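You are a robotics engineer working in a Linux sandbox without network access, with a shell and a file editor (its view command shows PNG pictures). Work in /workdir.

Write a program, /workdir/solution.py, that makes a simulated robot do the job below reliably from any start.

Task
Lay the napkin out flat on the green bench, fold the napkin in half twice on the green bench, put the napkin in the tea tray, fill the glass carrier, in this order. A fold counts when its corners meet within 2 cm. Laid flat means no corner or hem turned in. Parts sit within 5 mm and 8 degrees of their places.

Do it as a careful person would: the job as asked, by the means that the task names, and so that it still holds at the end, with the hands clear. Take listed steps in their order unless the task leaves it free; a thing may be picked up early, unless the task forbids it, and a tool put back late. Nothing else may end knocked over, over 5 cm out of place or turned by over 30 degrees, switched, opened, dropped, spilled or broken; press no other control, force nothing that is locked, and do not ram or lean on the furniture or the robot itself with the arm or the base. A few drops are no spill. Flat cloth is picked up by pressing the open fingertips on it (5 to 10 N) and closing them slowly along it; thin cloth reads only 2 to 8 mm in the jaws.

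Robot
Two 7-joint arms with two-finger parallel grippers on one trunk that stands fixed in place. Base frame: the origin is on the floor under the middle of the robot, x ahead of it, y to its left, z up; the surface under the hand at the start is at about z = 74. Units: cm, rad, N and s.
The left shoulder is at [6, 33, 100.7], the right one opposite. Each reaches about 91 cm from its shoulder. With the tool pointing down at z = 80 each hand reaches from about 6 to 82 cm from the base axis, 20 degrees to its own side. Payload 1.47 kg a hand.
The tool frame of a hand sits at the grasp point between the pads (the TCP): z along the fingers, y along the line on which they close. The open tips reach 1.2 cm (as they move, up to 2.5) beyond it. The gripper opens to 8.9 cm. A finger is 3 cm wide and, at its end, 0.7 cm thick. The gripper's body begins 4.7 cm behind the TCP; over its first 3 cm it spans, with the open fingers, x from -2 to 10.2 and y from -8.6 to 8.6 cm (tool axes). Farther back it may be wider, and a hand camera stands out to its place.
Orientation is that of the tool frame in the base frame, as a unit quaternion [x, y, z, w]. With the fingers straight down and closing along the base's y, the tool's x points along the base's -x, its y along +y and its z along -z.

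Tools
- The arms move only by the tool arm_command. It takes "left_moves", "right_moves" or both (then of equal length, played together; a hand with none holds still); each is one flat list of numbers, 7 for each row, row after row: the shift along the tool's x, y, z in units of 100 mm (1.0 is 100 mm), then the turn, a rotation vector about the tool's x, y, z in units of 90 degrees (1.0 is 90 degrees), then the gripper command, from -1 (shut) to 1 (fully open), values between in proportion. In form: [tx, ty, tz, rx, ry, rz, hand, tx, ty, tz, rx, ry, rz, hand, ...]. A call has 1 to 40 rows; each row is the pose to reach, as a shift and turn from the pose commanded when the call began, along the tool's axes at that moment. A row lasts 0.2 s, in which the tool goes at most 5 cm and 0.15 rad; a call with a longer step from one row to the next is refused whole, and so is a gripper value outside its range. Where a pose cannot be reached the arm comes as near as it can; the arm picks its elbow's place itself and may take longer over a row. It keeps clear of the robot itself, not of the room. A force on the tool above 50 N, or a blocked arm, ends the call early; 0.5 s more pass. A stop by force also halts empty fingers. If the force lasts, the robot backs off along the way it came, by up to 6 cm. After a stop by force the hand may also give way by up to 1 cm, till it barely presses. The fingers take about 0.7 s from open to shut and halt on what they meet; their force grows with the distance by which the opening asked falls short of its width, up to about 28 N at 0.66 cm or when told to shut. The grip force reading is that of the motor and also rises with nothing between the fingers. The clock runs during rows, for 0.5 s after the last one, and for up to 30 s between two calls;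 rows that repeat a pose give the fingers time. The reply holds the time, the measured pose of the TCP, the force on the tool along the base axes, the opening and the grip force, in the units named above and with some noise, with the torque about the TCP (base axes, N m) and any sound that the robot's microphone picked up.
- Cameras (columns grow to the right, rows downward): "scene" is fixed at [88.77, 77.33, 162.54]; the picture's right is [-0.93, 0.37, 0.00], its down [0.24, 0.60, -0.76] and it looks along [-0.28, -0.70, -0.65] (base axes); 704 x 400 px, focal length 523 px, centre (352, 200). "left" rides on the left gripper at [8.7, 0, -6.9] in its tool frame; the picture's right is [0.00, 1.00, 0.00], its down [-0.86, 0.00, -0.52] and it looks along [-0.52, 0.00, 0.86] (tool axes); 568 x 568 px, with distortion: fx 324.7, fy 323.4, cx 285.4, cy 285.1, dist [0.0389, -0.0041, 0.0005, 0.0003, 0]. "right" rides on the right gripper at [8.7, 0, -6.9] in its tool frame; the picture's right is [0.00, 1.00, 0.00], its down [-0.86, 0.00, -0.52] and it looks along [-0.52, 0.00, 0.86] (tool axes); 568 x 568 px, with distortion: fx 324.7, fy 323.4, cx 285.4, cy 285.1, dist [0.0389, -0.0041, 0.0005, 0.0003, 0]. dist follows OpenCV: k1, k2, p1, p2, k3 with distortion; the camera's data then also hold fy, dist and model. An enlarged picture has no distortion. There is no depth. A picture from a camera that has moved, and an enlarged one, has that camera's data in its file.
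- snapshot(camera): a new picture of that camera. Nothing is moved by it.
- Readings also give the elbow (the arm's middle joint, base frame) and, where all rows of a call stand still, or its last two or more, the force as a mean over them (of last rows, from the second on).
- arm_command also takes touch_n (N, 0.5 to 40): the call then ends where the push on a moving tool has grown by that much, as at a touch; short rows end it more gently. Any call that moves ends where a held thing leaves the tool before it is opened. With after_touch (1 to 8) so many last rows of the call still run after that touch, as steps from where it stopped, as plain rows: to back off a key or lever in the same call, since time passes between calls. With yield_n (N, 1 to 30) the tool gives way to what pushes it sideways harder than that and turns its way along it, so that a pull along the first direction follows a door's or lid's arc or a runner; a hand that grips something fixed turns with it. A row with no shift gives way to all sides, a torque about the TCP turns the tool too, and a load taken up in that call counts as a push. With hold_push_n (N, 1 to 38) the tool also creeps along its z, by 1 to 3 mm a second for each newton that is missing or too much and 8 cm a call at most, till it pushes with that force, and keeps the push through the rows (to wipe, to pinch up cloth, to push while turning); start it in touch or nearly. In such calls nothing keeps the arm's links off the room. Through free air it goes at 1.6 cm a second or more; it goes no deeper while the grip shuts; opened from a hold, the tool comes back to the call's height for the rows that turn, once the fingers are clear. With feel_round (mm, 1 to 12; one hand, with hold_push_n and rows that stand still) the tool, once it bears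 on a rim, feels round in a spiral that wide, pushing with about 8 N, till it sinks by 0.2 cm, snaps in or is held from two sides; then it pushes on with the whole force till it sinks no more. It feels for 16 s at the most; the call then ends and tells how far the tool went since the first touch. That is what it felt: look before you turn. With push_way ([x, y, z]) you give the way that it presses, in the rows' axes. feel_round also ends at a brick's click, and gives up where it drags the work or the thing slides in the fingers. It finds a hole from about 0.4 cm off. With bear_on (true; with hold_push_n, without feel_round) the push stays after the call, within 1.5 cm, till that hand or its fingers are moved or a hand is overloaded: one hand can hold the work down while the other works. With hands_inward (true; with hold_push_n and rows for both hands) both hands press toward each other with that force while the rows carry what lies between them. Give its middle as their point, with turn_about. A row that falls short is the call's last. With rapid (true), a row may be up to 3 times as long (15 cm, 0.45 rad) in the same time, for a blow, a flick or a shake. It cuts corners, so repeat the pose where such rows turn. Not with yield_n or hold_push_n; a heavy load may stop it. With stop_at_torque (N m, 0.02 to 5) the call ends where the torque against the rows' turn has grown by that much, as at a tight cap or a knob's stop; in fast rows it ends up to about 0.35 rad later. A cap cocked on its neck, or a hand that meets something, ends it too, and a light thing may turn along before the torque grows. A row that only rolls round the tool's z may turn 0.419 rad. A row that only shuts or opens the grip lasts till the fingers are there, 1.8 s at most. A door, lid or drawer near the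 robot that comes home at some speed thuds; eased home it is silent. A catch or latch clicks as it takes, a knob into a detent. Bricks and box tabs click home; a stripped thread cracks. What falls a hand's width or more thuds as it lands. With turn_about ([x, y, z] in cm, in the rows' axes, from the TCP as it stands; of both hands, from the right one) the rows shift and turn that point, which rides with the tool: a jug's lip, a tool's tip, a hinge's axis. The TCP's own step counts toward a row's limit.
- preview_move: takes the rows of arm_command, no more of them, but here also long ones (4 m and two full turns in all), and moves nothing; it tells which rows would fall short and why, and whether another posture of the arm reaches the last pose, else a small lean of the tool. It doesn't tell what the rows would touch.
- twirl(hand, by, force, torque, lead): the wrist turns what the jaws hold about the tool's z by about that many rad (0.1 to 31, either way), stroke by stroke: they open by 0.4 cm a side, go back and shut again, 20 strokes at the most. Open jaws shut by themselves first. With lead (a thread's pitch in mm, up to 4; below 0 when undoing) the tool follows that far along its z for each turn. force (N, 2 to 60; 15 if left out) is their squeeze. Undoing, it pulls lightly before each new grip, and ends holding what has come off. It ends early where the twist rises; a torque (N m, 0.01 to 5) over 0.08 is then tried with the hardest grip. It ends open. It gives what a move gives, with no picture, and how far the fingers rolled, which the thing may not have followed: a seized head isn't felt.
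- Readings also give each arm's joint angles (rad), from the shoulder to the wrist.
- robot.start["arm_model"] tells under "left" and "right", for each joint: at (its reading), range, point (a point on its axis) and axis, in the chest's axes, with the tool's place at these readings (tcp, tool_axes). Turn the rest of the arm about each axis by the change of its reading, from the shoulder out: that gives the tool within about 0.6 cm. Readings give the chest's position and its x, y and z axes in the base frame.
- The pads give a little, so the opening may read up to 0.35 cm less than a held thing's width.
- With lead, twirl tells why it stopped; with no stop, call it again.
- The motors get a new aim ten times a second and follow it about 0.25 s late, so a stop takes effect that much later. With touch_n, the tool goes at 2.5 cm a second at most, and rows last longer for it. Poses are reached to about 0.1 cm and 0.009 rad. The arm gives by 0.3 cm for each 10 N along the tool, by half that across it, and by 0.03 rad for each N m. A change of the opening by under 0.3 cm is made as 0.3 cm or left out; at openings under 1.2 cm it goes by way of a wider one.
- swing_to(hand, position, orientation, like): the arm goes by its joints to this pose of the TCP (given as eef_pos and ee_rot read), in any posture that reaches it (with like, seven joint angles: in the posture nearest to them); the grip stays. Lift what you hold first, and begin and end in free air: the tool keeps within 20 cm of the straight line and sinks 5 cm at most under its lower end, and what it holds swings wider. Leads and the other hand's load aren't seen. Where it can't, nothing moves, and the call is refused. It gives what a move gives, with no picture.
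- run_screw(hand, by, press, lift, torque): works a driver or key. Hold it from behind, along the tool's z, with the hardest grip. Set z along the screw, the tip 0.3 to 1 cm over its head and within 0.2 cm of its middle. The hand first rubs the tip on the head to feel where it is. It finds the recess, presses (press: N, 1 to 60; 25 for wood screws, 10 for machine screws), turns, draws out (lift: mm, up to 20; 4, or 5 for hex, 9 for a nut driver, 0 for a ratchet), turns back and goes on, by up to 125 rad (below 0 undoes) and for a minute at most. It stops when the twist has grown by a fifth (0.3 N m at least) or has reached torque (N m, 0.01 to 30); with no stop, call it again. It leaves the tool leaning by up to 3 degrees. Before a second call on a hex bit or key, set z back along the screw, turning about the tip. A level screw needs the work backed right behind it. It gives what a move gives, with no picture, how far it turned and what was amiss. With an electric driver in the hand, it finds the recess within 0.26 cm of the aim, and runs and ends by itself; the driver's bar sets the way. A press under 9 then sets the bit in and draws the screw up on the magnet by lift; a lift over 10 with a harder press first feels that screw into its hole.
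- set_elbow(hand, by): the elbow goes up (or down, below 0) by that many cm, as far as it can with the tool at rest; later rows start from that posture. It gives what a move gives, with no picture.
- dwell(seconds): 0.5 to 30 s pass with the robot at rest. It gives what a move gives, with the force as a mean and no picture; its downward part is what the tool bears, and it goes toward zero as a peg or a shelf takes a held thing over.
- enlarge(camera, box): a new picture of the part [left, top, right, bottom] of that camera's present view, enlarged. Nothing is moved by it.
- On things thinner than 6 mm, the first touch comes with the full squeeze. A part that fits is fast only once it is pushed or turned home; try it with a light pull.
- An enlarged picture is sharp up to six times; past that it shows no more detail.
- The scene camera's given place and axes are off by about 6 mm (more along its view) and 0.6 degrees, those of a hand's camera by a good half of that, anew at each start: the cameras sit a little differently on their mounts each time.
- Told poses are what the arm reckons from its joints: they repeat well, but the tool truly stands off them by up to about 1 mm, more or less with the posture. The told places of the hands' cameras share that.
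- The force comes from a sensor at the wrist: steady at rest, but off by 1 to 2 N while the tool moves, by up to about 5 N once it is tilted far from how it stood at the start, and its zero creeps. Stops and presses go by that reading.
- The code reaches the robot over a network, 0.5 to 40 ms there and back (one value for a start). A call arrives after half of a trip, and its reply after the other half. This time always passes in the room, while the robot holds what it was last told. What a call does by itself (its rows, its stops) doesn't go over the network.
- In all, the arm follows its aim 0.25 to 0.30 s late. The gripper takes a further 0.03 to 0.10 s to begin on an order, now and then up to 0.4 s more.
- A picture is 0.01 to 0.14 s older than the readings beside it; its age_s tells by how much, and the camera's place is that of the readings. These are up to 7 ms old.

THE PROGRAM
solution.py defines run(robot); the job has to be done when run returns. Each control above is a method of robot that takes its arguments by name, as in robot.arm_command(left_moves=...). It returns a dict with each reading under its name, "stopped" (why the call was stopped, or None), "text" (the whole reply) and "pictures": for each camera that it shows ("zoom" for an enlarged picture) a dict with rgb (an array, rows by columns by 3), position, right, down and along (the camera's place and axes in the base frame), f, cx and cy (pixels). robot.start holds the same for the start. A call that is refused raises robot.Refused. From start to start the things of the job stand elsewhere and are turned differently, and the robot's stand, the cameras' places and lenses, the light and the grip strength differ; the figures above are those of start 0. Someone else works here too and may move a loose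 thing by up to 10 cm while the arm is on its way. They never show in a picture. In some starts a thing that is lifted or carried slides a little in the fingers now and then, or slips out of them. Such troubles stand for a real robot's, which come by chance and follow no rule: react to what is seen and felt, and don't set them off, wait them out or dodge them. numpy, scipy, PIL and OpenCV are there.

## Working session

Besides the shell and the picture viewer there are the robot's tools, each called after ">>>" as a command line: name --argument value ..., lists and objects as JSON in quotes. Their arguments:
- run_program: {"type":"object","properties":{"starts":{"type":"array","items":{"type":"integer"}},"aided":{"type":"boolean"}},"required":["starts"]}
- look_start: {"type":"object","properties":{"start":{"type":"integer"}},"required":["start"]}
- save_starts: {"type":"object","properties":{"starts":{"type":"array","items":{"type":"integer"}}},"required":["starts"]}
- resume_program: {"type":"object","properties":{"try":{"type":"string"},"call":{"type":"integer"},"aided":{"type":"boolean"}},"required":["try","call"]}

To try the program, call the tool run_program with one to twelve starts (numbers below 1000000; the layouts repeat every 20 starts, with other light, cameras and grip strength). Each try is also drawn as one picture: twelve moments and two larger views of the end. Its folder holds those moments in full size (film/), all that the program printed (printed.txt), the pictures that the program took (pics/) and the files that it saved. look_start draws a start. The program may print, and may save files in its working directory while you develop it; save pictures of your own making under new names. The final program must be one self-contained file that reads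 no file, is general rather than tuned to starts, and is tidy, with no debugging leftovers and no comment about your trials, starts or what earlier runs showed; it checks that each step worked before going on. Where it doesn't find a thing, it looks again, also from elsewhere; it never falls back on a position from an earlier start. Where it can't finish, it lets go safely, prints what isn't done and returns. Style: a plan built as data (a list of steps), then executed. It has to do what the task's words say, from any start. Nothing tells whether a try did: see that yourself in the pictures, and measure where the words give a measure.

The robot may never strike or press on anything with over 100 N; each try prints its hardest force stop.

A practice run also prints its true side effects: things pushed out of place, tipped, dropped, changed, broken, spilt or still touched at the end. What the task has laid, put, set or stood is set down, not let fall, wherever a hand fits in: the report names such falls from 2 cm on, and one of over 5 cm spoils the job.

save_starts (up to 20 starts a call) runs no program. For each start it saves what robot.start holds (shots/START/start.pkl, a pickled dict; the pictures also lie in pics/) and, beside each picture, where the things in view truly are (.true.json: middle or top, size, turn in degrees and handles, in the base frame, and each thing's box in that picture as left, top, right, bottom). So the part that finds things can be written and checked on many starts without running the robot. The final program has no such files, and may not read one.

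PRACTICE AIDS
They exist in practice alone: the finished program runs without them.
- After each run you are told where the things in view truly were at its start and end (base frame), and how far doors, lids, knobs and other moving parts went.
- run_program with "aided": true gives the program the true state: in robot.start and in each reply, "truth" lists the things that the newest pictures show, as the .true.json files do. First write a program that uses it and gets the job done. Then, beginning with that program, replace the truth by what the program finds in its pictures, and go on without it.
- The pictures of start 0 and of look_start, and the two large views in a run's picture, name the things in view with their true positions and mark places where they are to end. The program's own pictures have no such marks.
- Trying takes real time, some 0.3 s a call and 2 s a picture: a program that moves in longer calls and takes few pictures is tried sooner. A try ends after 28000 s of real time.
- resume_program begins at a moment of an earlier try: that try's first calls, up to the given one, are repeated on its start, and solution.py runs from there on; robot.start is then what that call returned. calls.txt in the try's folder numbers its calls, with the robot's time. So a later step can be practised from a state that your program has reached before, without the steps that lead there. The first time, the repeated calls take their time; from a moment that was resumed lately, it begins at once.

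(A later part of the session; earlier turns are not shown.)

```bash
cd /workdir && wc -l parts/*.py && cat parts/p1_geometry.py parts/p2_view.py parts/p3_cloth.py
```

```text
    90 parts/p1_geometry.py
    90 parts/p2_view.py
   239 parts/p3_cloth.py
   160 parts/p4_things.py
   341 parts/p5_arms.py
   190 parts/p6_bench.py
   192 parts/p7_pinch.py
   365 parts/p8_napkin.py
   212 parts/p9_fold.py
   173 parts/pa_glasses.py
    64 parts/pb_plan.py
  2116 total
"""Lay a napkin flat, fold it twice, put it in the tea tray and fill the glass carrier.

Lengths are in cm and angles in degrees, all in the robot's base frame.
"""
import contextlib
import itertools
import math
from dataclasses import dataclass, replace
from functools import cached_property

import cv2
import numpy as np
from scipy import ndimage, optimize
from scipy.interpolate import RBFInterpolator
from scipy.spatial import cKDTree
from scipy.spatial.transform import Rotation

# ---------------------------------------------------------------- sizes
BENCH = 74.0                        # height of the bench top
NAPKIN = 33.5                       # side of the napkin
CHECK, STRIPE = 3.35, 0.92          # period of its checks, width of a stripe
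TRAY_HALF, TRAY_BASE, TRAY_ROUND = 12.4, 12.0, 1.8      # half widths, corner radius
TRAY_RIM, TRAY_FLOOR = BENCH + 2.2, BENCH + 0.4
GLASS_RADIUS, GLASS_RIM = 2.7, BENCH + 8.0
RING_RADIUS, RING_OFFSET, RING_HEIGHT = 2.76, 5.2, BENCH + 4.55
WIRE, FLOOR_RADIUS, HANDLE_TOP = 0.16, 3.0, BENCH + 13.3

SHOULDER = {"left": np.array([6.0, 33.0, 100.7]), "right": np.array([6.0, -33.0, 100.7])}
HANDS = tuple(SHOULDER)
SIDE = {"left": 1, "right": -1}
CLEAR = BENCH + 20.0                # a hand travels over everything at this height
OPEN = 8.9                          # widest opening of the jaws
CAMERA = np.array([8.7, 0.0, -6.9])  # place of a hand's camera in its tool frame


class Failure(Exception):
    """A step could not be done."""


class Moved(Failure):
    """Something is no longer where it was last seen."""


# ---------------------------------------------------------------- geometry
def unit(angle):
    """Unit vector(s) in the plane of the bench."""
    return np.stack([np.cos(np.radians(angle)), np.sin(np.radians(angle))], -1)


def heading(vector):
    return np.degrees(np.arctan2(vector[..., 1], vector[..., 0]))


def norm(vector):
    return np.linalg.norm(vector, axis=-1)


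def wrap(angle, period=360.0):
    return (angle + period / 2) % period - period / 2


def turned(vector, angle):
    return norm(vector) * unit(heading(vector) + angle)


def between(start, goal, share):
    return start + share * (goal - start)


def at_height(xy, z):
    xy = np.asarray(xy, float)
    return np.concatenate([xy, np.broadcast_to(z, xy.shape[:-1])[..., None]], -1)


def crossing(point_a, way_a, point_b, way_b):
    """Where two lines in the plane meet."""
    return point_a + way_a * np.linalg.solve(np.array([way_a, -way_b]).T, point_b - point_a)[0]


def square(centre, turn, half):
    """Corners of a square: near left, near right, far right, far left at turn 0."""
    return centre + half * math.sqrt(2) * unit(turn + np.array([135.0, 225.0, 315.0, 45.0]))


def square_distance(xy, centre, turn, half):
    """Signed distance of points from a square's outline, below 0 inside."""
    local = np.abs((xy - centre) @ unit(turn + np.array([0.0, 90.0])).T) - half
    return norm(np.maximum(local, 0)) + np.minimum(local.max(-1), 0)


# ---------------------------------------------------------------- pictures
class View:
    """A picture and its camera; mount is the camera's error (shift in cm, turn in degrees)."""

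    def __init__(self, picture, mount=np.zeros(6)):
        self.picture = picture
        told = np.array([picture["right"], picture["down"], picture["along"]], float)
        self.place = np.array(picture["position"], float) + mount[:3] @ told
        self.axes = Rotation.from_rotvec(mount[3:], degrees=True).as_matrix() @ told

    def pixels(self, points):
        """Where points of the room show in the picture (column, row)."""
        picture = self.picture
        local = (points - self.place) @ self.axes.T
        depth = np.maximum(local[..., 2], 0.1)
        x, y = local[..., 0] / depth, local[..., 1] / depth
        if picture.get("dist") is not None:
            k1, k2, p1, p2, k3 = picture["dist"]
            r2 = np.minimum(x * x + y * y, 3.0)
            gain = 1 + r2 * (k1 + r2 * (k2 + r2 * k3))
            x, y = (x * gain + 2 * p1 * x * y + p2 * (r2 + 2 * x * x),
                    y * gain + p1 * (r2 + 2 * y * y) + 2 * p2 * x * y)
        return np.stack([x * picture["f"] + picture["cx"],
                         y * picture.get("fy", picture["f"]) + picture["cy"]], -1)


class Map:
    """A view redrawn as seen from straight above, true to scale at one height."""

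    def __init__(self, view, centre, half, z=BENCH, cell=0.1):
        self.view, self.z, self.cell = view, z, cell
        self.origin = np.asarray(centre, float) - half
        steps = np.arange(0, 2 * half, cell)
        self.grid = self.origin + np.stack(np.meshgrid(steps, steps), -1)
        pixels = view.pixels(at_height(self.grid, z)).astype(np.float32)
        rgb = view.picture["rgb"].astype(np.float32)
        self.seen = ((pixels > 1) & (pixels < np.array(rgb.shape[1::-1]) - 2)).all(-1)
        rgb = cv2.remap(cv2.GaussianBlur(rgb, (0, 0), 0.6), pixels[..., 0], pixels[..., 1],
                        cv2.INTER_LINEAR, borderMode=cv2.BORDER_REPLICATE)
        self.rgb = rgb  # DBG
        logs = np.log(rgb + 4)
        red, blue = logs[..., 0] - logs[..., 1], logs[..., 2] - logs[..., 1]
        green = self.seen & (0.65 * red + 0.35 * blue < -0.04) & (blue < 0.12) & (rgb[..., 1] > 50)
        if green.mean() < 0.01:
            green = np.ones_like(green)
        # Colours are taken relative to the bench, which cancels the light and the colour cast.
        self.red, self.blue = red - np.median(red[green]), blue - np.median(blue[green])
        self.pale = 0.65 * self.red + 0.35 * self.blue      # the same in sun and in shade
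        self.light = logs[..., 1] - np.median(logs[..., 1][green])

    def sample(self, image, xy):
        index = np.moveaxis((np.asarray(xy) - self.origin) / self.cell, -1, 0)[::-1]
        return ndimage.map_coordinates(image, index, np.float32, order=1, mode="nearest")

    def lifted(self, xy, z):
        """Where points at height z show in this map, and by what factor they are enlarged."""
        eye = self.view.place
        scale = (eye[2] - self.z) / (eye[2] - z)
        return eye[:2] + (xy - eye[:2]) * scale, scale

    def blur(self, image, size):
        return cv2.GaussianBlur(image.astype(np.float32), (0, 0), size / self.cell)

    def distance(self, mask):
        """Distance of every cell from the mask."""
        return cv2.distanceTransform((~mask).astype(np.uint8), cv2.DIST_L2, 5) * self.cell

    def outline(self, mask):
        """The outer edge of a mask, anticlockwise, with a point every millimetre."""
        contours, _ = cv2.findContours(mask.astype(np.uint8), cv2.RETR_EXTERNAL,
                                       cv2.CHAIN_APPROX_NONE)
        contour = max(contours, key=cv2.contourArea)
        if cv2.contourArea(contour, oriented=True) < 0:
            contour = contour[::-1]
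        points = ndimage.gaussian_filter1d(contour[:, 0] * self.cell, 1.2, axis=0, mode="wrap")
        points = np.vstack([points, points[:1]]) + self.origin
        length = np.r_[0, np.cumsum(norm(np.diff(points, axis=0)))]
        even = np.arange(0, length[-1], 0.1)
        return np.stack([np.interp(even, length, column) for column in points.T], -1)


def largest_patch(mask, weight):
    """The connected part of the mask that holds the most weight, with its holes filled."""
    labels, count = ndimage.label(mask)
    if count == 0:
        return mask
    sums = ndimage.sum(weight, labels, np.arange(1, count + 1))
    return ndimage.binary_fill_holes(labels == 1 + np.argmax(sums))


# ---------------------------------------------------------------- the napkin in a picture
@dataclass(eq=False)
class Tip:
    """A place on the napkin's outline where a hand could pinch it."""
    xy: np.ndarray
    hems: tuple             # headings of the outline from there, the anticlockwise one first
    cramped: tuple = (0, 0)  # for each hem, how far the outline strays from it where a pinch would be
    match: float = 0.0      # how well the checks there fit a corner of the napkin
    stripes: tuple = (0, 0)  # for each hem of that corner, 1 if it carries a stripe
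    due: np.ndarray = None  # at a spread napkin's corner, where its hems would meet
    missing: float = None   # and how far the cloth stays short of that
    shared: int = None      # at a folded napkin's corner, the hem that leads to the other corner to be taken

    @property
    def is_corner(self):
        return self.match > 0.78

    @property
    def doubt(self):
        """0 for a clean corner of the napkin, more for one that is rumpled or turned in."""
        return min(4.0, 15 * max(0.0, 0.93 - self.match)) + 2 * max(0.0, (self.missing or 0.0) - 0.5)

    @property
    def opening(self):
        return (self.hems[1] - self.hems[0]) % 360

    @property
    def outward(self):
        return self.hems[0] + self.opening / 2 + 180


@dataclass
class Weave:
    """Tells where the points of a smooth layer of the napkin lie, from the crossings of its stripes."""
    fit: RBFInterpolator
    found: np.ndarray       # the crossings that were found, in cm along the stripes
    origin: np.ndarray = None

    @property
    def is_complete(self):
        return len(self.found) >= 95 and np.allclose(np.ptp(self.found, axis=0), 9 * CHECK)

    @property
    def margins(self):
        """With the origin in the napkin's middle: how far its far and left hems lie beyond their last stripes."""
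        return self.origin + NAPKIN / 2 - self.found.max(0)

    @property
    def corners(self):
        return self.at(square(0, 0, NAPKIN / 2))

    @property
    def skew(self):
        """By how much the diagonal from near left is longer than the other."""
        return norm(self.corners[0] - self.corners[2]) - norm(self.corners[1] - self.corners[3])

    def at(self, points):
        """The places of points, given in cm along the stripes from the origin, ahead and to the left."""
        return self.fit(self.origin + np.reshape(points, (-1, 2))).reshape(np.shape(points))


class Cloth:
    """The napkin as one map shows it: its mask, outline and tips."""

    def __init__(self, chart, front=0.0):
        self.chart = chart
        warm = (chart.blur(chart.pale, 0.08) > 0.065) & (chart.blur(chart.red - chart.blue, 0.08) > 0.04)
        red = chart.blur(chart.red, 0.15)
        dots = (red > 0.34) & (red - chart.blur(red, 1.0) > 0.08) & (chart.light > -1.2) & chart.seen
        mask = warm & (chart.light > -1.1) & chart.seen & (chart.grid[..., 0] > front)
        mask = ndimage.binary_opening(mask & (chart.distance(dots) < 4.0), iterations=2)
        self.mask = largest_patch(mask, dots)
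        self.area = self.mask.sum() * chart.cell ** 2
        self.found = self.area > 25 and dots[self.mask].mean() > 0.02
        if self.found:
            self.centre = chart.grid[self.mask].mean(0)
            self.outline = chart.outline(self.mask)
            fingers = (chart.light < -0.9) & (chart.blur(chart.blue - chart.red, 0.2) < 0.25)
            hidden = np.pad(~chart.seen[1:-1, 1:-1], 1, constant_values=True)
            hidden |= ndimage.binary_opening(fingers & ~self.mask, iterations=round(0.6 / chart.cell))
            self.whole = chart.distance(hidden)[self.mask].min() > 0.4

    def tips(self):
        """The pointed places of the outline."""
        line = self.outline
        ahead, behind = np.roll(line, -16, 0) - line, np.roll(line, 16, 0) - line
        angle = (heading(behind) - heading(ahead)) % 360
        sharpest = angle == ndimage.minimum_filter1d(angle, 21, mode="wrap")
        return [self.tip(index) for index in np.flatnonzero(sharpest & (angle < 140))]

    def edges(self):
        """Places all along the outline."""
        return [self.plain_tip(index) for index in range(0, len(self.outline), 30)]

    def corners(self):
        """Where the hems of a spread-out napkin meet or would meet, anticlockwise from near left."""
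        line, tips, corners = self.outline, self.tips(), []
        box = cv2.boxPoints(cv2.minAreaRect(line.astype(np.float32)))
        for way in sorted(heading(box - box.mean(0)), key=lambda way: (way - 90) % 360):
            index = (line @ unit(way)).argmax()
            arms = [line[(index + side * np.arange(45, 125)) % len(line)] for side in (1, -1)]
            ways = np.array([arm[40:].mean(0) - arm[:40].mean(0) for arm in arms])
            point = crossing(arms[0].mean(0), ways[0], arms[1].mean(0), ways[1])
            tip = min(tips, key=lambda tip: norm(tip.xy - point) - 2 * tip.match, default=None)
            missing = max(0.0, (point - line[index]) @ unit(way))
            if tip is None or (not tip.is_corner and missing > 1.0) or norm(tip.xy - point) > 3:
                tip = self.plain_tip(norm(line - point).argmin())
            if tip.match < 0.85 and missing < 1.6:
                tip = replace(tip, xy=point, cramped=(0, 0))
            hems = tip.hems if tip.match > 0.9 else tuple(heading(ways))
            corners.append(replace(tip, hems=hems, due=point, missing=missing))
        return corners

    def worst_corner(self):
        """That corner of a spread-out napkin which is most turned in, judged by the weave if it shows."""
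        tips = self.corners()
        if self.weave:
            tips = [replace(tip, due=due, missing=norm(self.outline - due).min() - 0.6 * (tip.match > 0.9))
                    for tip, due in zip(tips, self.weave.corners)]
        return max(tips, key=lambda tip: tip.missing)

    def checks(self, way, inset=0.0):
        """The checks of the top layer, followed outward from the middle; None if they are not regular."""
        red = self.chart.blur(self.chart.red, 0.3)
        peaks = (red == ndimage.maximum_filter(red, round(2.2 / self.chart.cell))) & (red > 0.3)
        dots = cKDTree(self.chart.grid[peaks & (self.chart.distance(~self.mask) > inset)])
        if dots.n < 12:
            return None
        steps = CHECK * np.mgrid[-6:7, -6:7].reshape(2, -1).T
        places = dots.data[dots.query(self.centre)[1]] + steps @ unit(self.frame(way)[1] + np.array([0, 90]))
        for ring in (1, 2, 3, 4, 5, 6, 6, 6):
            gap, index = dots.query(places)
            near = (gap < 1.1) & (np.abs(steps).max(1) < (ring + 0.5) * CHECK)
            if near.sum() < 7:
                return None
            fit = RBFInterpolator(steps[near], dots.data[index[near]], smoothing=5)
            places = fit(steps)
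        return Weave(fit, steps[near])

    @cached_property
    def weave(self):
        """The weave of a spread-out napkin, with the origin in its middle; None if it is not all in sight."""
        weave = self.checks(0)
        if weave is None or not weave.is_complete:
            return None
        # Of two opposite hems, one carries a stripe.
        middles = square((weave.found.min(0) + weave.found.max(0)) / 2, 0, (CHECK - STRIPE) / 2)
        return replace(weave, origin=middles[norm(weave.fit(middles) - self.centre).argmin()])

    def top_layer(self, way, margins, size):
        """The weave of a folded napkin's top layer, with the origin in the corner ahead and to the left."""
        weave = self.checks(way, 1.8)
        if weave is None:
            return None
        middle = weave.found.mean(0)
        place = weave.fit(middle[None])[0]
        rough = middle + size - [self.depth(place, self.frame(way)[1] + turn) for turn in (180, 270)]
        return replace(weave, origin=rough + wrap(margins - rough, CHECK))

    def frame(self, way):
        """The middle, the turn (near to way) and the two sizes of the napkin, taken as a rectangle."""
        turn = way + wrap(cv2.minAreaRect(self.outline.astype(np.float32))[2] - way, 90)
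        axes = unit(turn + np.array([0, 90]))
        low, high = np.percentile(self.outline @ axes.T, (9, 91), axis=0)
        return (low + high) / 2 @ axes, turn, high - low

    def ends_of_side(self, way):
        """The two ends of that side of the napkin which faces a way, the right one first."""
        middle, turn, size = self.frame(way)
        axes, ends = unit(turn + np.array([0, 90])), []
        for side in (-1, 1):
            local = (self.outline - middle) @ axes.T * (1, side)
            short = size / 2 - local
            ahead, aside = (np.median(local[(np.abs(short[:, 1 - k] - 3.5) < 2) & (local[:, k] > 0), k]) for k in (0, 1))
            ends.append(middle + (ahead, side * aside) @ axes)
        return np.array(ends)

    def depth(self, point, way):
        """How far the outline lies from a point within it, going one way."""
        local = (self.outline - point) @ unit(way + np.array([0, 90])).T
        return np.median(local[(local[:, 0] > 0) & (np.abs(local[:, 1]) < 4), 0])

    def stray(self):
        """How far corners and hems lie from where the weave of a spread-out napkin puts them."""
        weave = self.weave if self.area > 0.95 * NAPKIN ** 2 else None
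        if weave is None:
            return np.inf
        corners = square(0, 0, NAPKIN / 2)
        places = weave.at(np.linspace(corners, np.roll(corners, 1, 0), 30))
        stray = cKDTree(self.outline).query(places)[0]
        for tip in self.tips():     # a corner that shows all its checks is not turned in
            stray -= 0.6 * (tip.match > 0.9) * (norm(places - tip.xy) < 3)
        trace("   weave", len(weave.found), "area", self.area / NAPKIN ** 2, "corners", stray[0], "hems", stray[3:-3].max(0))  # DBG
        return stray.max()

    def plain_tip(self, index):
        """The tip at an outline point, with the ways that the outline takes from there."""
        line = self.outline
        arms = [line[(index + way * np.arange(4, 64)) % len(line)] - line[index] for way in (1, -1)]
        hems = [heading(arm[20:40].mean(0) - arm[:15].mean(0)) for arm in arms]
        return Tip(line[index], tuple(hems), tuple(np.abs(arm @ unit(hem + 90)).mean()
                                                    for arm, hem in zip(arms, hems)))

    def tip(self, index):
        """Fit the checks beside an outline point to each kind of corner that the napkin has."""
        line = self.outline
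        arms = [line[(index + way * np.arange(4, 24)) % len(line)] for way in (1, -1)]
        ways = np.array([arm[10:].mean(0) - arm[:10].mean(0) for arm in arms])
        ways /= norm(ways)[:, None]
        tip = self.plain_tip(index)
        if not 45 < (heading(ways[1]) - heading(ways[0])) % 360 < 130:
            return tip
        point = crossing(arms[0].mean(0), ways[0], arms[1].mean(0), ways[1])
        if norm(point - tip.xy) < 0.6:
            tip.xy = point
        steps = np.arange(0.2, 3.9, 0.2)
        u, v = (axis.ravel() for axis in np.meshgrid(steps, steps))
        u, v = u[u + v < 6.0], v[u + v < 6.0]
        sides = [np.array([scale * unit(heading(way) + turn) for scale in (0.78, 0.9, 1.0, 1.08)
                           for turn in (-8, 0, 8)]) for way in ways]
        points = (tip.xy + u[:, None] * sides[0][:, None, None]
                  + v[:, None] * sides[1][None, :, None]).reshape(-1, len(u), 2)
        tone = np.interp(self.chart.sample(self.chart.red, points), (0.15, 0.31, 0.6), (0, 1, 2))
        tone -= tone.mean(1, keepdims=True)
        for first, second in itertools.product((0, 1), repeat=2):
            pattern = stripe_share(u, first) + stripe_share(v, second)
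            pattern -= pattern.mean()
            match = (tone @ pattern / (norm(tone) * norm(pattern) + 1e-9)).max()
            if match > tip.match:
                tip.match, tip.stripes = match, (second, first)
        return tip


def stripe_share(distance, hem_is_striped):
    """1 on a stripe and 0 between stripes, at a distance from a hem."""
    middle = STRIPE / 2 if hem_is_striped else CHECK - STRIPE / 2
    return np.clip((STRIPE / 2 - np.abs(wrap(distance - middle, CHECK))) / 0.3 + 0.5, 0, 1)
```

```bash
cd /workdir && cat parts/p7_pinch.py parts/p9_fold.py
```

```text
# ---------------------------------------------------------------- pinching cloth
PINCH = 3.2                         # opening of the jaws for a pinch at a corner: a wider pleat turns the hem in
SPREAD = 0.6                        # the jaws open this much wider to draw the pleat flat again
ALONG, INSIDE = 2.2, 1.6            # the middle of that pinch: along one hem, and in from it
LEANS = sorted(range(-42, 43, 7), key=abs)


@dataclass(eq=False)
class Hold:
    """How a hand takes the napkin: its pose with the open fingertips on the cloth."""
    pose: Pose
    cost: float = 0.0
    tip: Tip = None
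    way: float = None       # heading of the finger that moves; None if both close on the middle
    trail: float = 0.0      # how far the fingers lean back along the cloth as they lay it down

    @property
    def pleat(self):
        return self.pose.grip / 2

    def outward(self, pose):
        """The way in which the moving finger opens when the hand is at a pose."""
        return np.zeros(2) if self.way is None else unit(self.way + pose.yaw - self.pose.yaw)

    def with_jaws(self, pose, grip):
        """A pose with the jaws opened or shut."""
        return pose.but(xy=pose.xy + self.outward(pose) * (grip - pose.grip) / 2, grip=grip)

    def raking(self, pose, grip):
        """A pose with the jaws opened or shut and the fingertips as high as before."""
        return self.with_jaws(pose, grip).raised(tip_length(grip) - tip_length(pose.grip))

    def carried_to(self, pose):
        """The hold after the shut hand has carried it to a pose."""
        turn, pose = pose.yaw - self.pose.yaw, self.with_jaws(pose, self.pose.grip)
        tip = replace(self.tip, xy=pose.tip[:2] + turned(self.tip.xy - self.pose.tip[:2], turn),
                      hems=tuple(hem + turn for hem in self.tip.hems))
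        return Hold(pose, 0.0, tip, self.way + turn)


class Fingers:
    """Pinches pleats in the napkin, and lets them go again."""

    def __init__(self, arms, bench):
        self.arms, self.bench = arms, bench

    def pressing(self, hand, xy, yaw, grip, leans=LEANS, play=2.0):
        """The most upright hold, if any, with both fingertips on the bench or in the tray and room for the hand."""
        posts, holds, tray = self.bench.posts(), [], self.bench.tray
        fingers = xy + np.linspace(-0.5, 0.5, 5)[:, None] * (grip + 1.4) * unit(yaw + 90)
        outside = square_distance(fingers, tray[:2], tray[2], TRAY_HALF)
        if outside.min() < 0 and outside.max() > -1:
            return None
        yaw = bearing(hand, xy) + (yaw - bearing(hand, xy)) % 360
        for lean in leans:
            pose = Pose(0, 0, 0, yaw, *(lean * unit(yaw)), grip).over(0, self.bench.surface(xy)).tip_at(xy)
            ends = [pose.but(xy=pose.xy + side * play * unit(yaw + 90)) for side in (1, -1)]
            if len(holds) < 3 and all(within_reach(hand, end) for end in ends + [pose.over(6)]):
                room = min(clearance(pose, posts), distance_from(posts, arm_points(hand, pose)) - 4.5)
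                holds.append(Hold(pose, abs(lean) / 20 + 2 * max(0.0, 1.0 - room) if room > 0.25 else np.inf))
        best = min(holds, key=lambda hold: hold.cost, default=None)
        return best if best and np.isfinite(best.cost) else None

    def options(self, hand, tip):
        """The ways for a hand to pinch a tip, with the jaws closing along one of its hems."""
        holds, wider = [], 0.0 if tip.is_corner or tip.missing is not None else 1.3
        for side, turn in itertools.product((0, 1), (90, 270)):
            hem = tip.hems[side]
            xy = tip.xy + (ALONG + 0.8 * wider) * unit(hem) + INSIDE * unit(hem + 90 - 180 * side)
            hold = self.pressing(hand, xy, hem + 180 + turn, PINCH + wider)
            if hold:
                cost = hold.cost + abs(hold.pose.yaw - 150) / 400 + 2 * tip.cramped[side]
                holds.append(Hold(hold.pose, cost, tip, hem + 180))
        return holds

    def aim(self, hand, hold):
        """The hold corrected by a close look, or None if the cloth is no longer there."""
        if hold.tip.shared is not None:     # the outline may be that of a lower layer
            return hold
        cloth = Cloth(Map(self.arms.look(hand), hold.tip.xy, 12, BENCH + 0.2, cell=0.06))
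        trace_cloth(cloth, "aim", [hold.tip.xy, hold.pose.tip[:2]])  # DBG
        if not cloth.found:
            return None
        tips = [tip for tip in cloth.tips() if tip.is_corner
                and norm(tip.xy - hold.tip.xy) < (2.5 if tip.match > 0.9 else 1.2)]
        places = np.array([tip.xy for tip in tips]) if tips else cloth.outline
        shift = places[norm(places - hold.tip.xy).argmin()] - hold.tip.xy
        trace("   aim", hand, shift, [round(t.match, 2) for t in tips])  # DBG
        if norm(shift) > 2.5:
            return None
        if not tips:        # an edge that stands off the bench shows aside
            shift = shift * (0.0 if hold.tip.is_corner else 0.5)
        aimed = replace(hold, tip=replace(hold.tip, xy=hold.tip.xy + shift),
                        pose=hold.pose.but(xy=hold.pose.xy + shift))
        return aimed if clearance(aimed.pose, self.bench.posts()) > 0.15 else hold

    def approach(self, holds):
        """Bring the hands over their holds."""
        return self.arms.travel({hand: hold.pose.over(5.5) for hand, hold in holds.items()})

    def touch_down(self, poses, thickness=0.05):
        """Set the fingertips on the cloth. Returns the poses that the hands then have, or None."""
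        if self.arms.move({hand: pose.raised(1.4) for hand, pose in poses.items()},
                          {**{hand: pose.raised(thickness) for hand, pose in poses.items()}, "step": 0.5}):
            return None
        return {hand: self.arms.pose(hand) for hand in poses}

    def pinch(self, holds):
        """Press the fingertips on the cloth, close them and lift a little. Returns the holds that took."""
        arms, down = self.arms, self.touch_down({hand: hold.pose for hand, hold in holds.items()})
        if down:
            shut = {hand: holds[hand].with_jaws(pose, 0.0) for hand, pose in down.items()}
            arms.move({**down, "rows": 3}, {**shut, "rows": 4}, hold_push_n=7)
        arms.move({hand: arms.pose(hand).raised(2.5) for hand in holds}, step=1.5)
        trace("   lifted", [arms.width(h) for h in holds])  # DBG
        return self.still_held(holds, 0.1)

    def gather(self, holds):
        """Pinch several layers at once. The jaws shut off the bench, or they would squeeze the lowest one out."""
        arms, down = self.arms, self.touch_down({hand: hold.pose for hand, hold in holds.items()}, 0.25)
        if down:
            arms.move(*({hand: holds[hand].raking(pose, between(pose.grip, 1.8, share)) for hand, pose in down.items()}
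                        for share in (0, 0, 0, 0.15, 0.3, 0.45, 0.6, 0.8, 1, 1)), hold_push_n=9)
            trace_gaps("   gathered %s" % [(arms.width(h), arms.force(h)[2]) for h in holds])  # DBG
            arms.move({hand: arms.pose(hand).raised(0.5 + 0.03 * arms.force(hand)[2]) for hand in holds})
            arms.move({hand: arms.pose(hand).but(grip=0.0).over(0.4, self.bench.surface(hold.pose.tip[:2]))
                       for hand, hold in holds.items()})
            trace_gaps("   shut %s" % [arms.width(h) for h in holds])  # DBG
        return self.still_held(holds)

    def still_held(self, holds, least=0.07):
        """The holds that are firm. The other hands open, lest a thread of the cloth goes along with them."""
        arms = self.arms
        weak = {hand: arms.pose(hand).but(grip=2.0) for hand in holds
                if arms.grip[hand] == 0 and arms.width(hand) <= least}
        if weak:
            arms.move({**weak, "rows": 2})
        return {hand: hold for hand, hold in holds.items() if arms.holds(hand)}

    def iron(self, holds, pull=0.0):
        """Press the pleats on the bench and open the fingers on them, which draws them flat; then pull."""
        arms = self.arms
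        arms.move({hand: arms.pose(hand).over(0.1, self.bench.surface(arms.pose(hand).tip[:2])) for hand in holds},
                  step=0.8)
        down = {hand: arms.pose(hand) for hand in holds}
        spread = {hand: hold.with_jaws(down[hand], hold.pose.grip + SPREAD).but(z=down[hand].z - 0.25)
                  for hand, hold in holds.items()}
        pulled = {hand: pose.but(xy=pose.xy + pull * holds[hand].outward(pose)) for hand, pose in spread.items()}
        arms.move({**down, "rows": 2}, {**spread, "rows": 4}, {**pulled, "step": 0.9}, hold_push_n=4)
        trace("   ironed", [(arms.pose(h).z, arms.force(h)) for h in holds])  # DBG
        arms.move({hand: arms.pose(hand).over(5) for hand in holds}, step=2.0)

    def wipe(self, hand, hold):
        """Hold the cloth down with one finger and wipe along it with the other, till the jaws are open."""
        arms, start = self.arms, hold.raking(hold.pose, 1.3)
        if arms.travel({hand: start.over(4)}):
            down = self.touch_down({hand: start})
            if down:
                grips = np.interp(range(13), (2, 11), (start.grip, hold.pose.grip))
                arms.move(*({hand: hold.raking(down[hand], grip)} for grip in grips), hold_push_n=6)
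            arms.move({hand: arms.pose(hand).raised(3)}, step=1.5)

    def stroke(self, strokes, push=4.0):
        """Press shut fingers on the cloth and slide it, each hand from one place to another."""
        poses = {}
        for hand, (start, end) in strokes.items():
            holds = [self.pressing(hand, start, yaw, 0.0) for yaw in range(0, 360, 30)]
            holds = [hold for hold in holds if hold and clearance(hold.pose.tip_at(end), self.bench.posts()) > 0.25]
            if holds:
                poses[hand] = min(holds, key=lambda hold: hold.cost + abs(hold.pose.yaw - 150) / 100).pose
        trace("   stroke", {h: (strokes[h][1] - strokes[h][0], p.numbers[3:6]) for h, p in poses.items()})  # DBG
        arms = self.arms
        if poses and arms.travel({hand: pose.over(4) for hand, pose in poses.items()}):
            down = self.touch_down(poses)
            if down:
                arms.move({**down, "rows": 3}, {**{hand: pose.tip_at(strokes[hand][1]) for hand, pose in down.items()},
                                                "step": 0.8}, hold_push_n=push)
                trace("   stroked", [arms.force(h) for h in poses])  # DBG
            arms.move({hand: arms.pose(hand).raised(3) for hand in poses}, step=1.5)

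    def give_up(self):
        """Lower whatever cloth is still held as far as there is room, and let it go."""
        arms, low = self.arms, {}
        for hand in filter(arms.holds, HANDS):
            pose, posts = arms.pose(hand), self.bench.posts()
            low[hand] = next((pose.over(height) for height in (1, 3, 6, 10, 15)
                              if clearance(pose.over(height).but(grip=3), posts) > 1), pose)
        if low:
            arms.move(low, step=3.0)
        self.still_held(dict.fromkeys(HANDS), least=OPEN)


# ---------------------------------------------------------------- folding the napkin and moving it
RUN = 23.0                          # length of the drag that lays a fold down
FOLD_PINCH, GATHER = 3.6, 6.8       # openings of the jaws for the first fold and for the second
LEAD = (0.25, 0.0)                  # how far beyond the middle line the fingers take the napkin for them
STRIP, STACK = (16.4, NAPKIN), (16.3, 16.3)     # sizes of the top layer after them


def are_workable(poses):
    return all(within_reach(*entry) for entry in poses.items()) and gap_between(poses) > 2.0


class Folder:
    """Folds the napkin by lifting it at its middle line and drawing it down with both halves trailing."""

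    def __init__(self, arms, bench, spreader):
        self.arms, self.bench, self.spreader, self.fingers = arms, bench, spreader, spreader.fingers
        self.way = None             # heading from the napkin's middle to its newest fold
        self.margins = None         # those of the weave at the far left corner, which stays on top
        self.seen = None            # the newest views of the folded napkin

    def take(self, holds, pinch):
        if not self.fingers.approach(holds):
            raise Failure("the hands did not get over the napkin")
        if len(pinch(holds)) < len(holds):
            raise Failure("the pinch did not take")

    def carry(self, *stops, **options):
        if self.arms.move(*stops, **options) or not all(self.arms.holds(hand) for hand in HANDS if hand in stops[0]):
            raise Failure("the napkin slipped from the fingers or caught on something")

    def drape_poses(self, holds, middle, way, height, trail=0.0):
        """The poses of two hands that hold a fold across a way, with its middle at a place and height."""
        left, right = (holds[hand].pose.tip[:2] for hand in HANDS)
        turn = wrap(way - 90 - heading(left - right), 180)
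        half = norm(left - right) / 2 * unit(heading(left - right) + turn)
        return {hand: tips_pose(hand, middle + SIDE[hand] * half, height, hold.pose.yaw + turn, 0.0,
                                turned(hold.pose.lean, turn) - trail * hold.trail * unit(way))
                for hand, hold in holds.items()}

    def runway(self, holds, wish, way, width):
        """The place nearest to a wish at which a drag along a way can end, with room for cloth and hands."""
        posts, pleat = self.bench.posts(), holds["left"].pleat
        axes, best = unit(way + np.array([0, 90])), (np.inf, None)
        for shift in sorted(itertools.product(np.arange(-8, 9), np.arange(-3, 3.1, 0.5)), key=norm):
            end = wish + shift @ axes
            local = np.abs((posts[:, :2] - end) @ axes.T + ((RUN - pleat) / 2, 0)) - ((RUN + pleat) / 2 + 1, width / 2)
            room = (norm(np.maximum(local, 0)) + np.minimum(local.max(1), 0) - posts[:, 2]).min()
            cost = 0.2 * norm(shift) + max(0.0, 1.0 - room)
            if cost >= best[0]:
                continue
            low = [self.drape_poses(holds, end + ahead * unit(way), way, 0.4) for ahead in (-4, 0, pleat + 0.5)]
            room = min(clearance(pose.but(grip=3.0), posts) for stop in low for pose in stop.values())
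            low.append(self.drape_poses(holds, end, way, 0.4, 1))
            room = min(room, *(clearance(pose, posts) for pose in low[-1].values()))
            cost += 4 * max(0.0, 0.9 - room)
            high = self.drape_poses(holds, end - RUN * unit(way), way, NAPKIN / 2 - pleat + 3)
            if cost < best[0] and room > 0.2 and all(map(are_workable, low + [high])):
                best = (cost, end)
        trace("   runway", best, wish)  # DBG
        return best[1]

    def drape(self, holds, end, way):
        """Let the napkin hang from its pleats, then draw it down toward end, flat enough to sweep the hems back."""
        arms, pleat = self.arms, holds["left"].pleat
        left, right = (holds[hand].pose.tip[:2] for hand in HANDS)
        hang = NAPKIN / 2 - pleat
        swing = wrap(heading(left - right) + 90 - way, 180)
        self.carry(*(self.drape_poses(holds, between((left + right) / 2, end - RUN * unit(way), share),
                                      way + (1 - share) * swing, height)
                     for share, height in ((0, 7), (0.4, hang), (1, hang + 3))), step=3.5)
        arms.reading = arms.robot.dwell(seconds=1.0)
        trace_gaps("   hung way %.0f" % way)  # DBG
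        self.carry(*(self.drape_poses(holds, end - rest * unit(way), way, height, trail) for rest, height, trail
                     in ((RUN - 1, hang + 1.2, 0), (12, hang - 2.3, 0), (2, 1.6, 1), (0, 0.4, 1))), step=2.0)
        trace_gaps("   landed")  # DBG
        self.lay_over(self.drape_poses(holds, end, way, 0.4), way, pleat)
        self.way, self.bench.napkin = way, end - (NAPKIN / 4 - pleat) * unit(way)

    def lay_over(self, poses, way, pleat):
        """Open the jaws a little, push the standing pleats over forward and press them down."""
        def shifted(ahead, up):
            return {hand: tips_pose(hand, pose.tip[:2] + ahead * unit(way), 0.35 + up, pose.yaw, 3.0, pose.lean)
                    for hand, pose in poses.items()}

        ajar = {hand: self.arms.pose(hand).but(grip=1.6).over(0.3) for hand in HANDS}
        self.arms.move({**ajar, "rows": 3}, shifted(0, 0.1), shifted(0.5, 0.6 * pleat),
                       shifted(1.5 + 0.6 * pleat, 0.45 * pleat), shifted(1.5 + 0.7 * pleat, 0.1), step=0.9)
        self.arms.move(shifted(1.5 + 0.7 * pleat, 5.0))
        self.arms.withdraw()

    def fold_once(self):
        weaves = [cloth.weave for cloth in self.bench.see_both_ways(44, BENCH + 0.2) if cloth.weave]
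        trace("   weaves", [(len(w.found), w.margins, w.at((0, 0))) for w in weaves])  # DBG
        if not weaves:
            raise Failure("the napkin does not lie smooth")
        self.margins = weaves[0].margins
        centre, turn = self.bench.free_spot()
        for inside in (2.5, 3.5, 4.5):
            holds = {}
            for hand in HANDS:
                points = [(ahead + LEAD[0], SIDE[hand] * (NAPKIN / 2 - inside)) for ahead in (-3, 0, 3)]
                near, middle, far = np.mean([weave.at(points) for weave in weaves], 0)
                holds[hand] = self.fingers.pressing(hand, middle, heading(far - near) + 180 - 90 * SIDE[hand],
                                                    FOLD_PINCH, play=0.0)
            if None not in holds.values():
                end = self.runway(holds, centre - 14 * unit(turn), turn + 180, NAPKIN)
                if end is not None:
                    self.take(holds, self.fingers.pinch)
                    return self.drape(holds, end, turn + 180)
        raise Failure("there is no room for the first fold")

    def fold_again(self):
        ends = np.mean([cloth.ends_of_side(self.way + 180) for cloth in self.seen], 0)
        turn = heading(ends[1] - ends[0]) % 360 + 90
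        inside = ends.mean(0) + 8 * unit(turn) + LEAD[1] * unit(turn - 90)
        at_fold, at_hems = (inside + np.mean([cloth.depth(inside, way) for cloth in self.seen]) * unit(way)
                            for way in (turn, turn + 180))
        trace("   sides", ends.tolist(), at_fold, at_hems, turn)  # DBG
        for lean in (28, 31, 34):
            holds = {"left": self.fingers.pressing("left", at_fold - 2.4 * unit(turn), turn - 180, GATHER, [lean], 0),
                     "right": self.fingers.pressing("right", at_hems + 1.2 * unit(turn), turn, GATHER, [0], 0)}
            if None not in holds.values() and are_workable({hand: hold.pose for hand, hold in holds.items()}):
                middle, way = np.mean([hold.pose.tip[:2] for hold in holds.values()], 0), turn + 90
                holds["right"].trail = 45.0
                end = self.runway(holds, middle + 7 * unit(way), way, NAPKIN / 2 + 2)
                if end is not None:
                    self.take(holds, self.fingers.gather)
                    return self.drape(holds, end, way)
        raise Failure("there is no room for the second fold")

    def frame(self, way):
        return [np.mean(values, 0) for values in zip(*(cloth.frame(way) for cloth in self.seen))]

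    def shift(self, goal, square_to):
        """Gather the folded napkin beside its fold, draw it down at a goal and smooth it there."""
        arms, floor = self.arms, self.bench.surface(goal) - BENCH
        middle, turn, size = self.frame(self.way)
        offset = (size[0] / 2 - 1.6 - OPEN / 2) * unit(turn) + 2.0 * unit(turn + 90)
        hold = self.fingers.pressing("right", middle + offset, turn - 90, OPEN, play=0.0)
        if hold is None:
            raise Failure("there is no room to take the folded napkin")
        hold.way = turn     # the finger nearer to the corners stays where it is, so that they stay together
        self.take({"right": hold}, self.fingers.gather)
        swing = wrap(square_to - turn, 90)
        start, way = arms.pose("right"), turn + swing
        end = goal + turned(offset, swing) - (hold.pleat - 1) * unit(way)

        def at(ahead, height, grip=0.0):
            xy = end + (ahead + grip / 2) * unit(way)
            return {"right": tips_pose("right", xy, floor + height, hold.pose.yaw + swing, grip)}

        self.carry(*({"right": start.but(xy=start.xy - back * unit(turn)).over(height)}
                     for back, height in ((2, 4), (4, 10.5))), step=2.0)
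        trace_gaps("   up")  # DBG
        # The tray's rim sweeps the hanging corners back, and the step back at the end turns the fold forward.
        first, *rest = [at(-18, 10), at(-13, 7.5), at(-9, 6.5), at(-3.5, 4.9)] if floor else [at(-9, 10), at(-3.5, 5.6)]
        self.carry(first, step=3.0)
        self.carry(*rest, at(1, 2.2), at(0, 0.7), step=1.2)
        trace_gaps("   landed %s" % arms.force("right"))  # DBG
        arms.move(*({**at(0, height - 0.15, share * OPEN), "rows": 2}
                    for share, height in ((0, 0.4), (0.25, 0.1), (0.5, 0), (0.75, 0), (1, 0), (1, 0))))
        trace("   ironed", arms.force("right"), arms.pose("right").z)  # DBG
        arms.move({"right": arms.pose("right").raised(5)}, step=2.0)
        self.way, self.bench.napkin = way, goal

    def put_in_tray(self):
        self.shift(self.bench.tray[:2], self.bench.tray[2])

    def top_layer(self, way, size, points):
        """The places of points of the top layer, given from its far left corner; None if that isn't smooth."""
        weaves = [cloth.top_layer(way, self.margins, np.array(size)) for cloth in self.seen]
        return np.mean([weave.at(points) for weave in weaves if weave], 0) if any(weaves) else None

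    def look_at_strip(self):
        self.seen = self.bench.see_both_ways(43, BENCH + 0.4)
        dump_views("strip", self.seen, self.way, self.margins)  # DBG
        trace_fold("fold1", self.seen[0], self.way)  # DBG

    def look_at_stack(self):
        z = self.bench.surface(self.bench.napkin) + 0.5
        self.seen = self.bench.see_both_ways(32, z, 4 * unit(self.way + 135))
        dump_views("stack" if z < BENCH + 0.7 else "tray", self.seen, self.way, self.margins)  # DBG
        trace_fold("fold2" if z < BENCH + 0.7 else "tray", self.seen[0], self.way)  # DBG

    def check_strip(self):
        self.look_at_strip()
        return "its corners do not meet" if np.abs(self.frame(self.way)[2] - (17.0, 33.7)).max() > 1.3 else None

    def check_stack(self):
        self.look_at_stack()
        return "its corners do not meet" if np.abs(self.frame(self.way)[2] - 17.2).max() > 1.5 else None

    def open_strip(self):
        turn = self.frame(self.way + 180)[1]
        corners = self.top_layer(turn, STRIP, [(0, 0), (0, -NAPKIN)])
        if corners is not None:
            self.spreader.unfold(self.seen[0], Tip(corners[0], (turn + 180, turn + 270), match=1.0, shared=1),
                                 Tip(corners[1], (turn + 90, turn + 180), match=1.0, shared=0))

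    def open_stack(self):
        if self.bench.surface(self.bench.napkin) > BENCH:
            self.shift(*self.bench.free_spot())
            self.look_at_stack()
        middle, turn, size = self.frame(self.way + 90)
        axes, outer = unit(turn + np.array([0, 90])), self.seen[0].ends_of_side(turn)[1]
        top = self.top_layer(turn, STACK, (0, 0))
        if top is None or norm(top - outer) > 3:
            top = outer - (0.8, 1.2) @ axes
        upper, other = (Tip(xy, (turn + 180, turn + 270), match=1.0, shared=0) for xy in (top, outer - (0.8, 0.8) @ axes))
        self.spreader.unfold(self.seen[0], upper, other, middle - 11 * axes[1])
```

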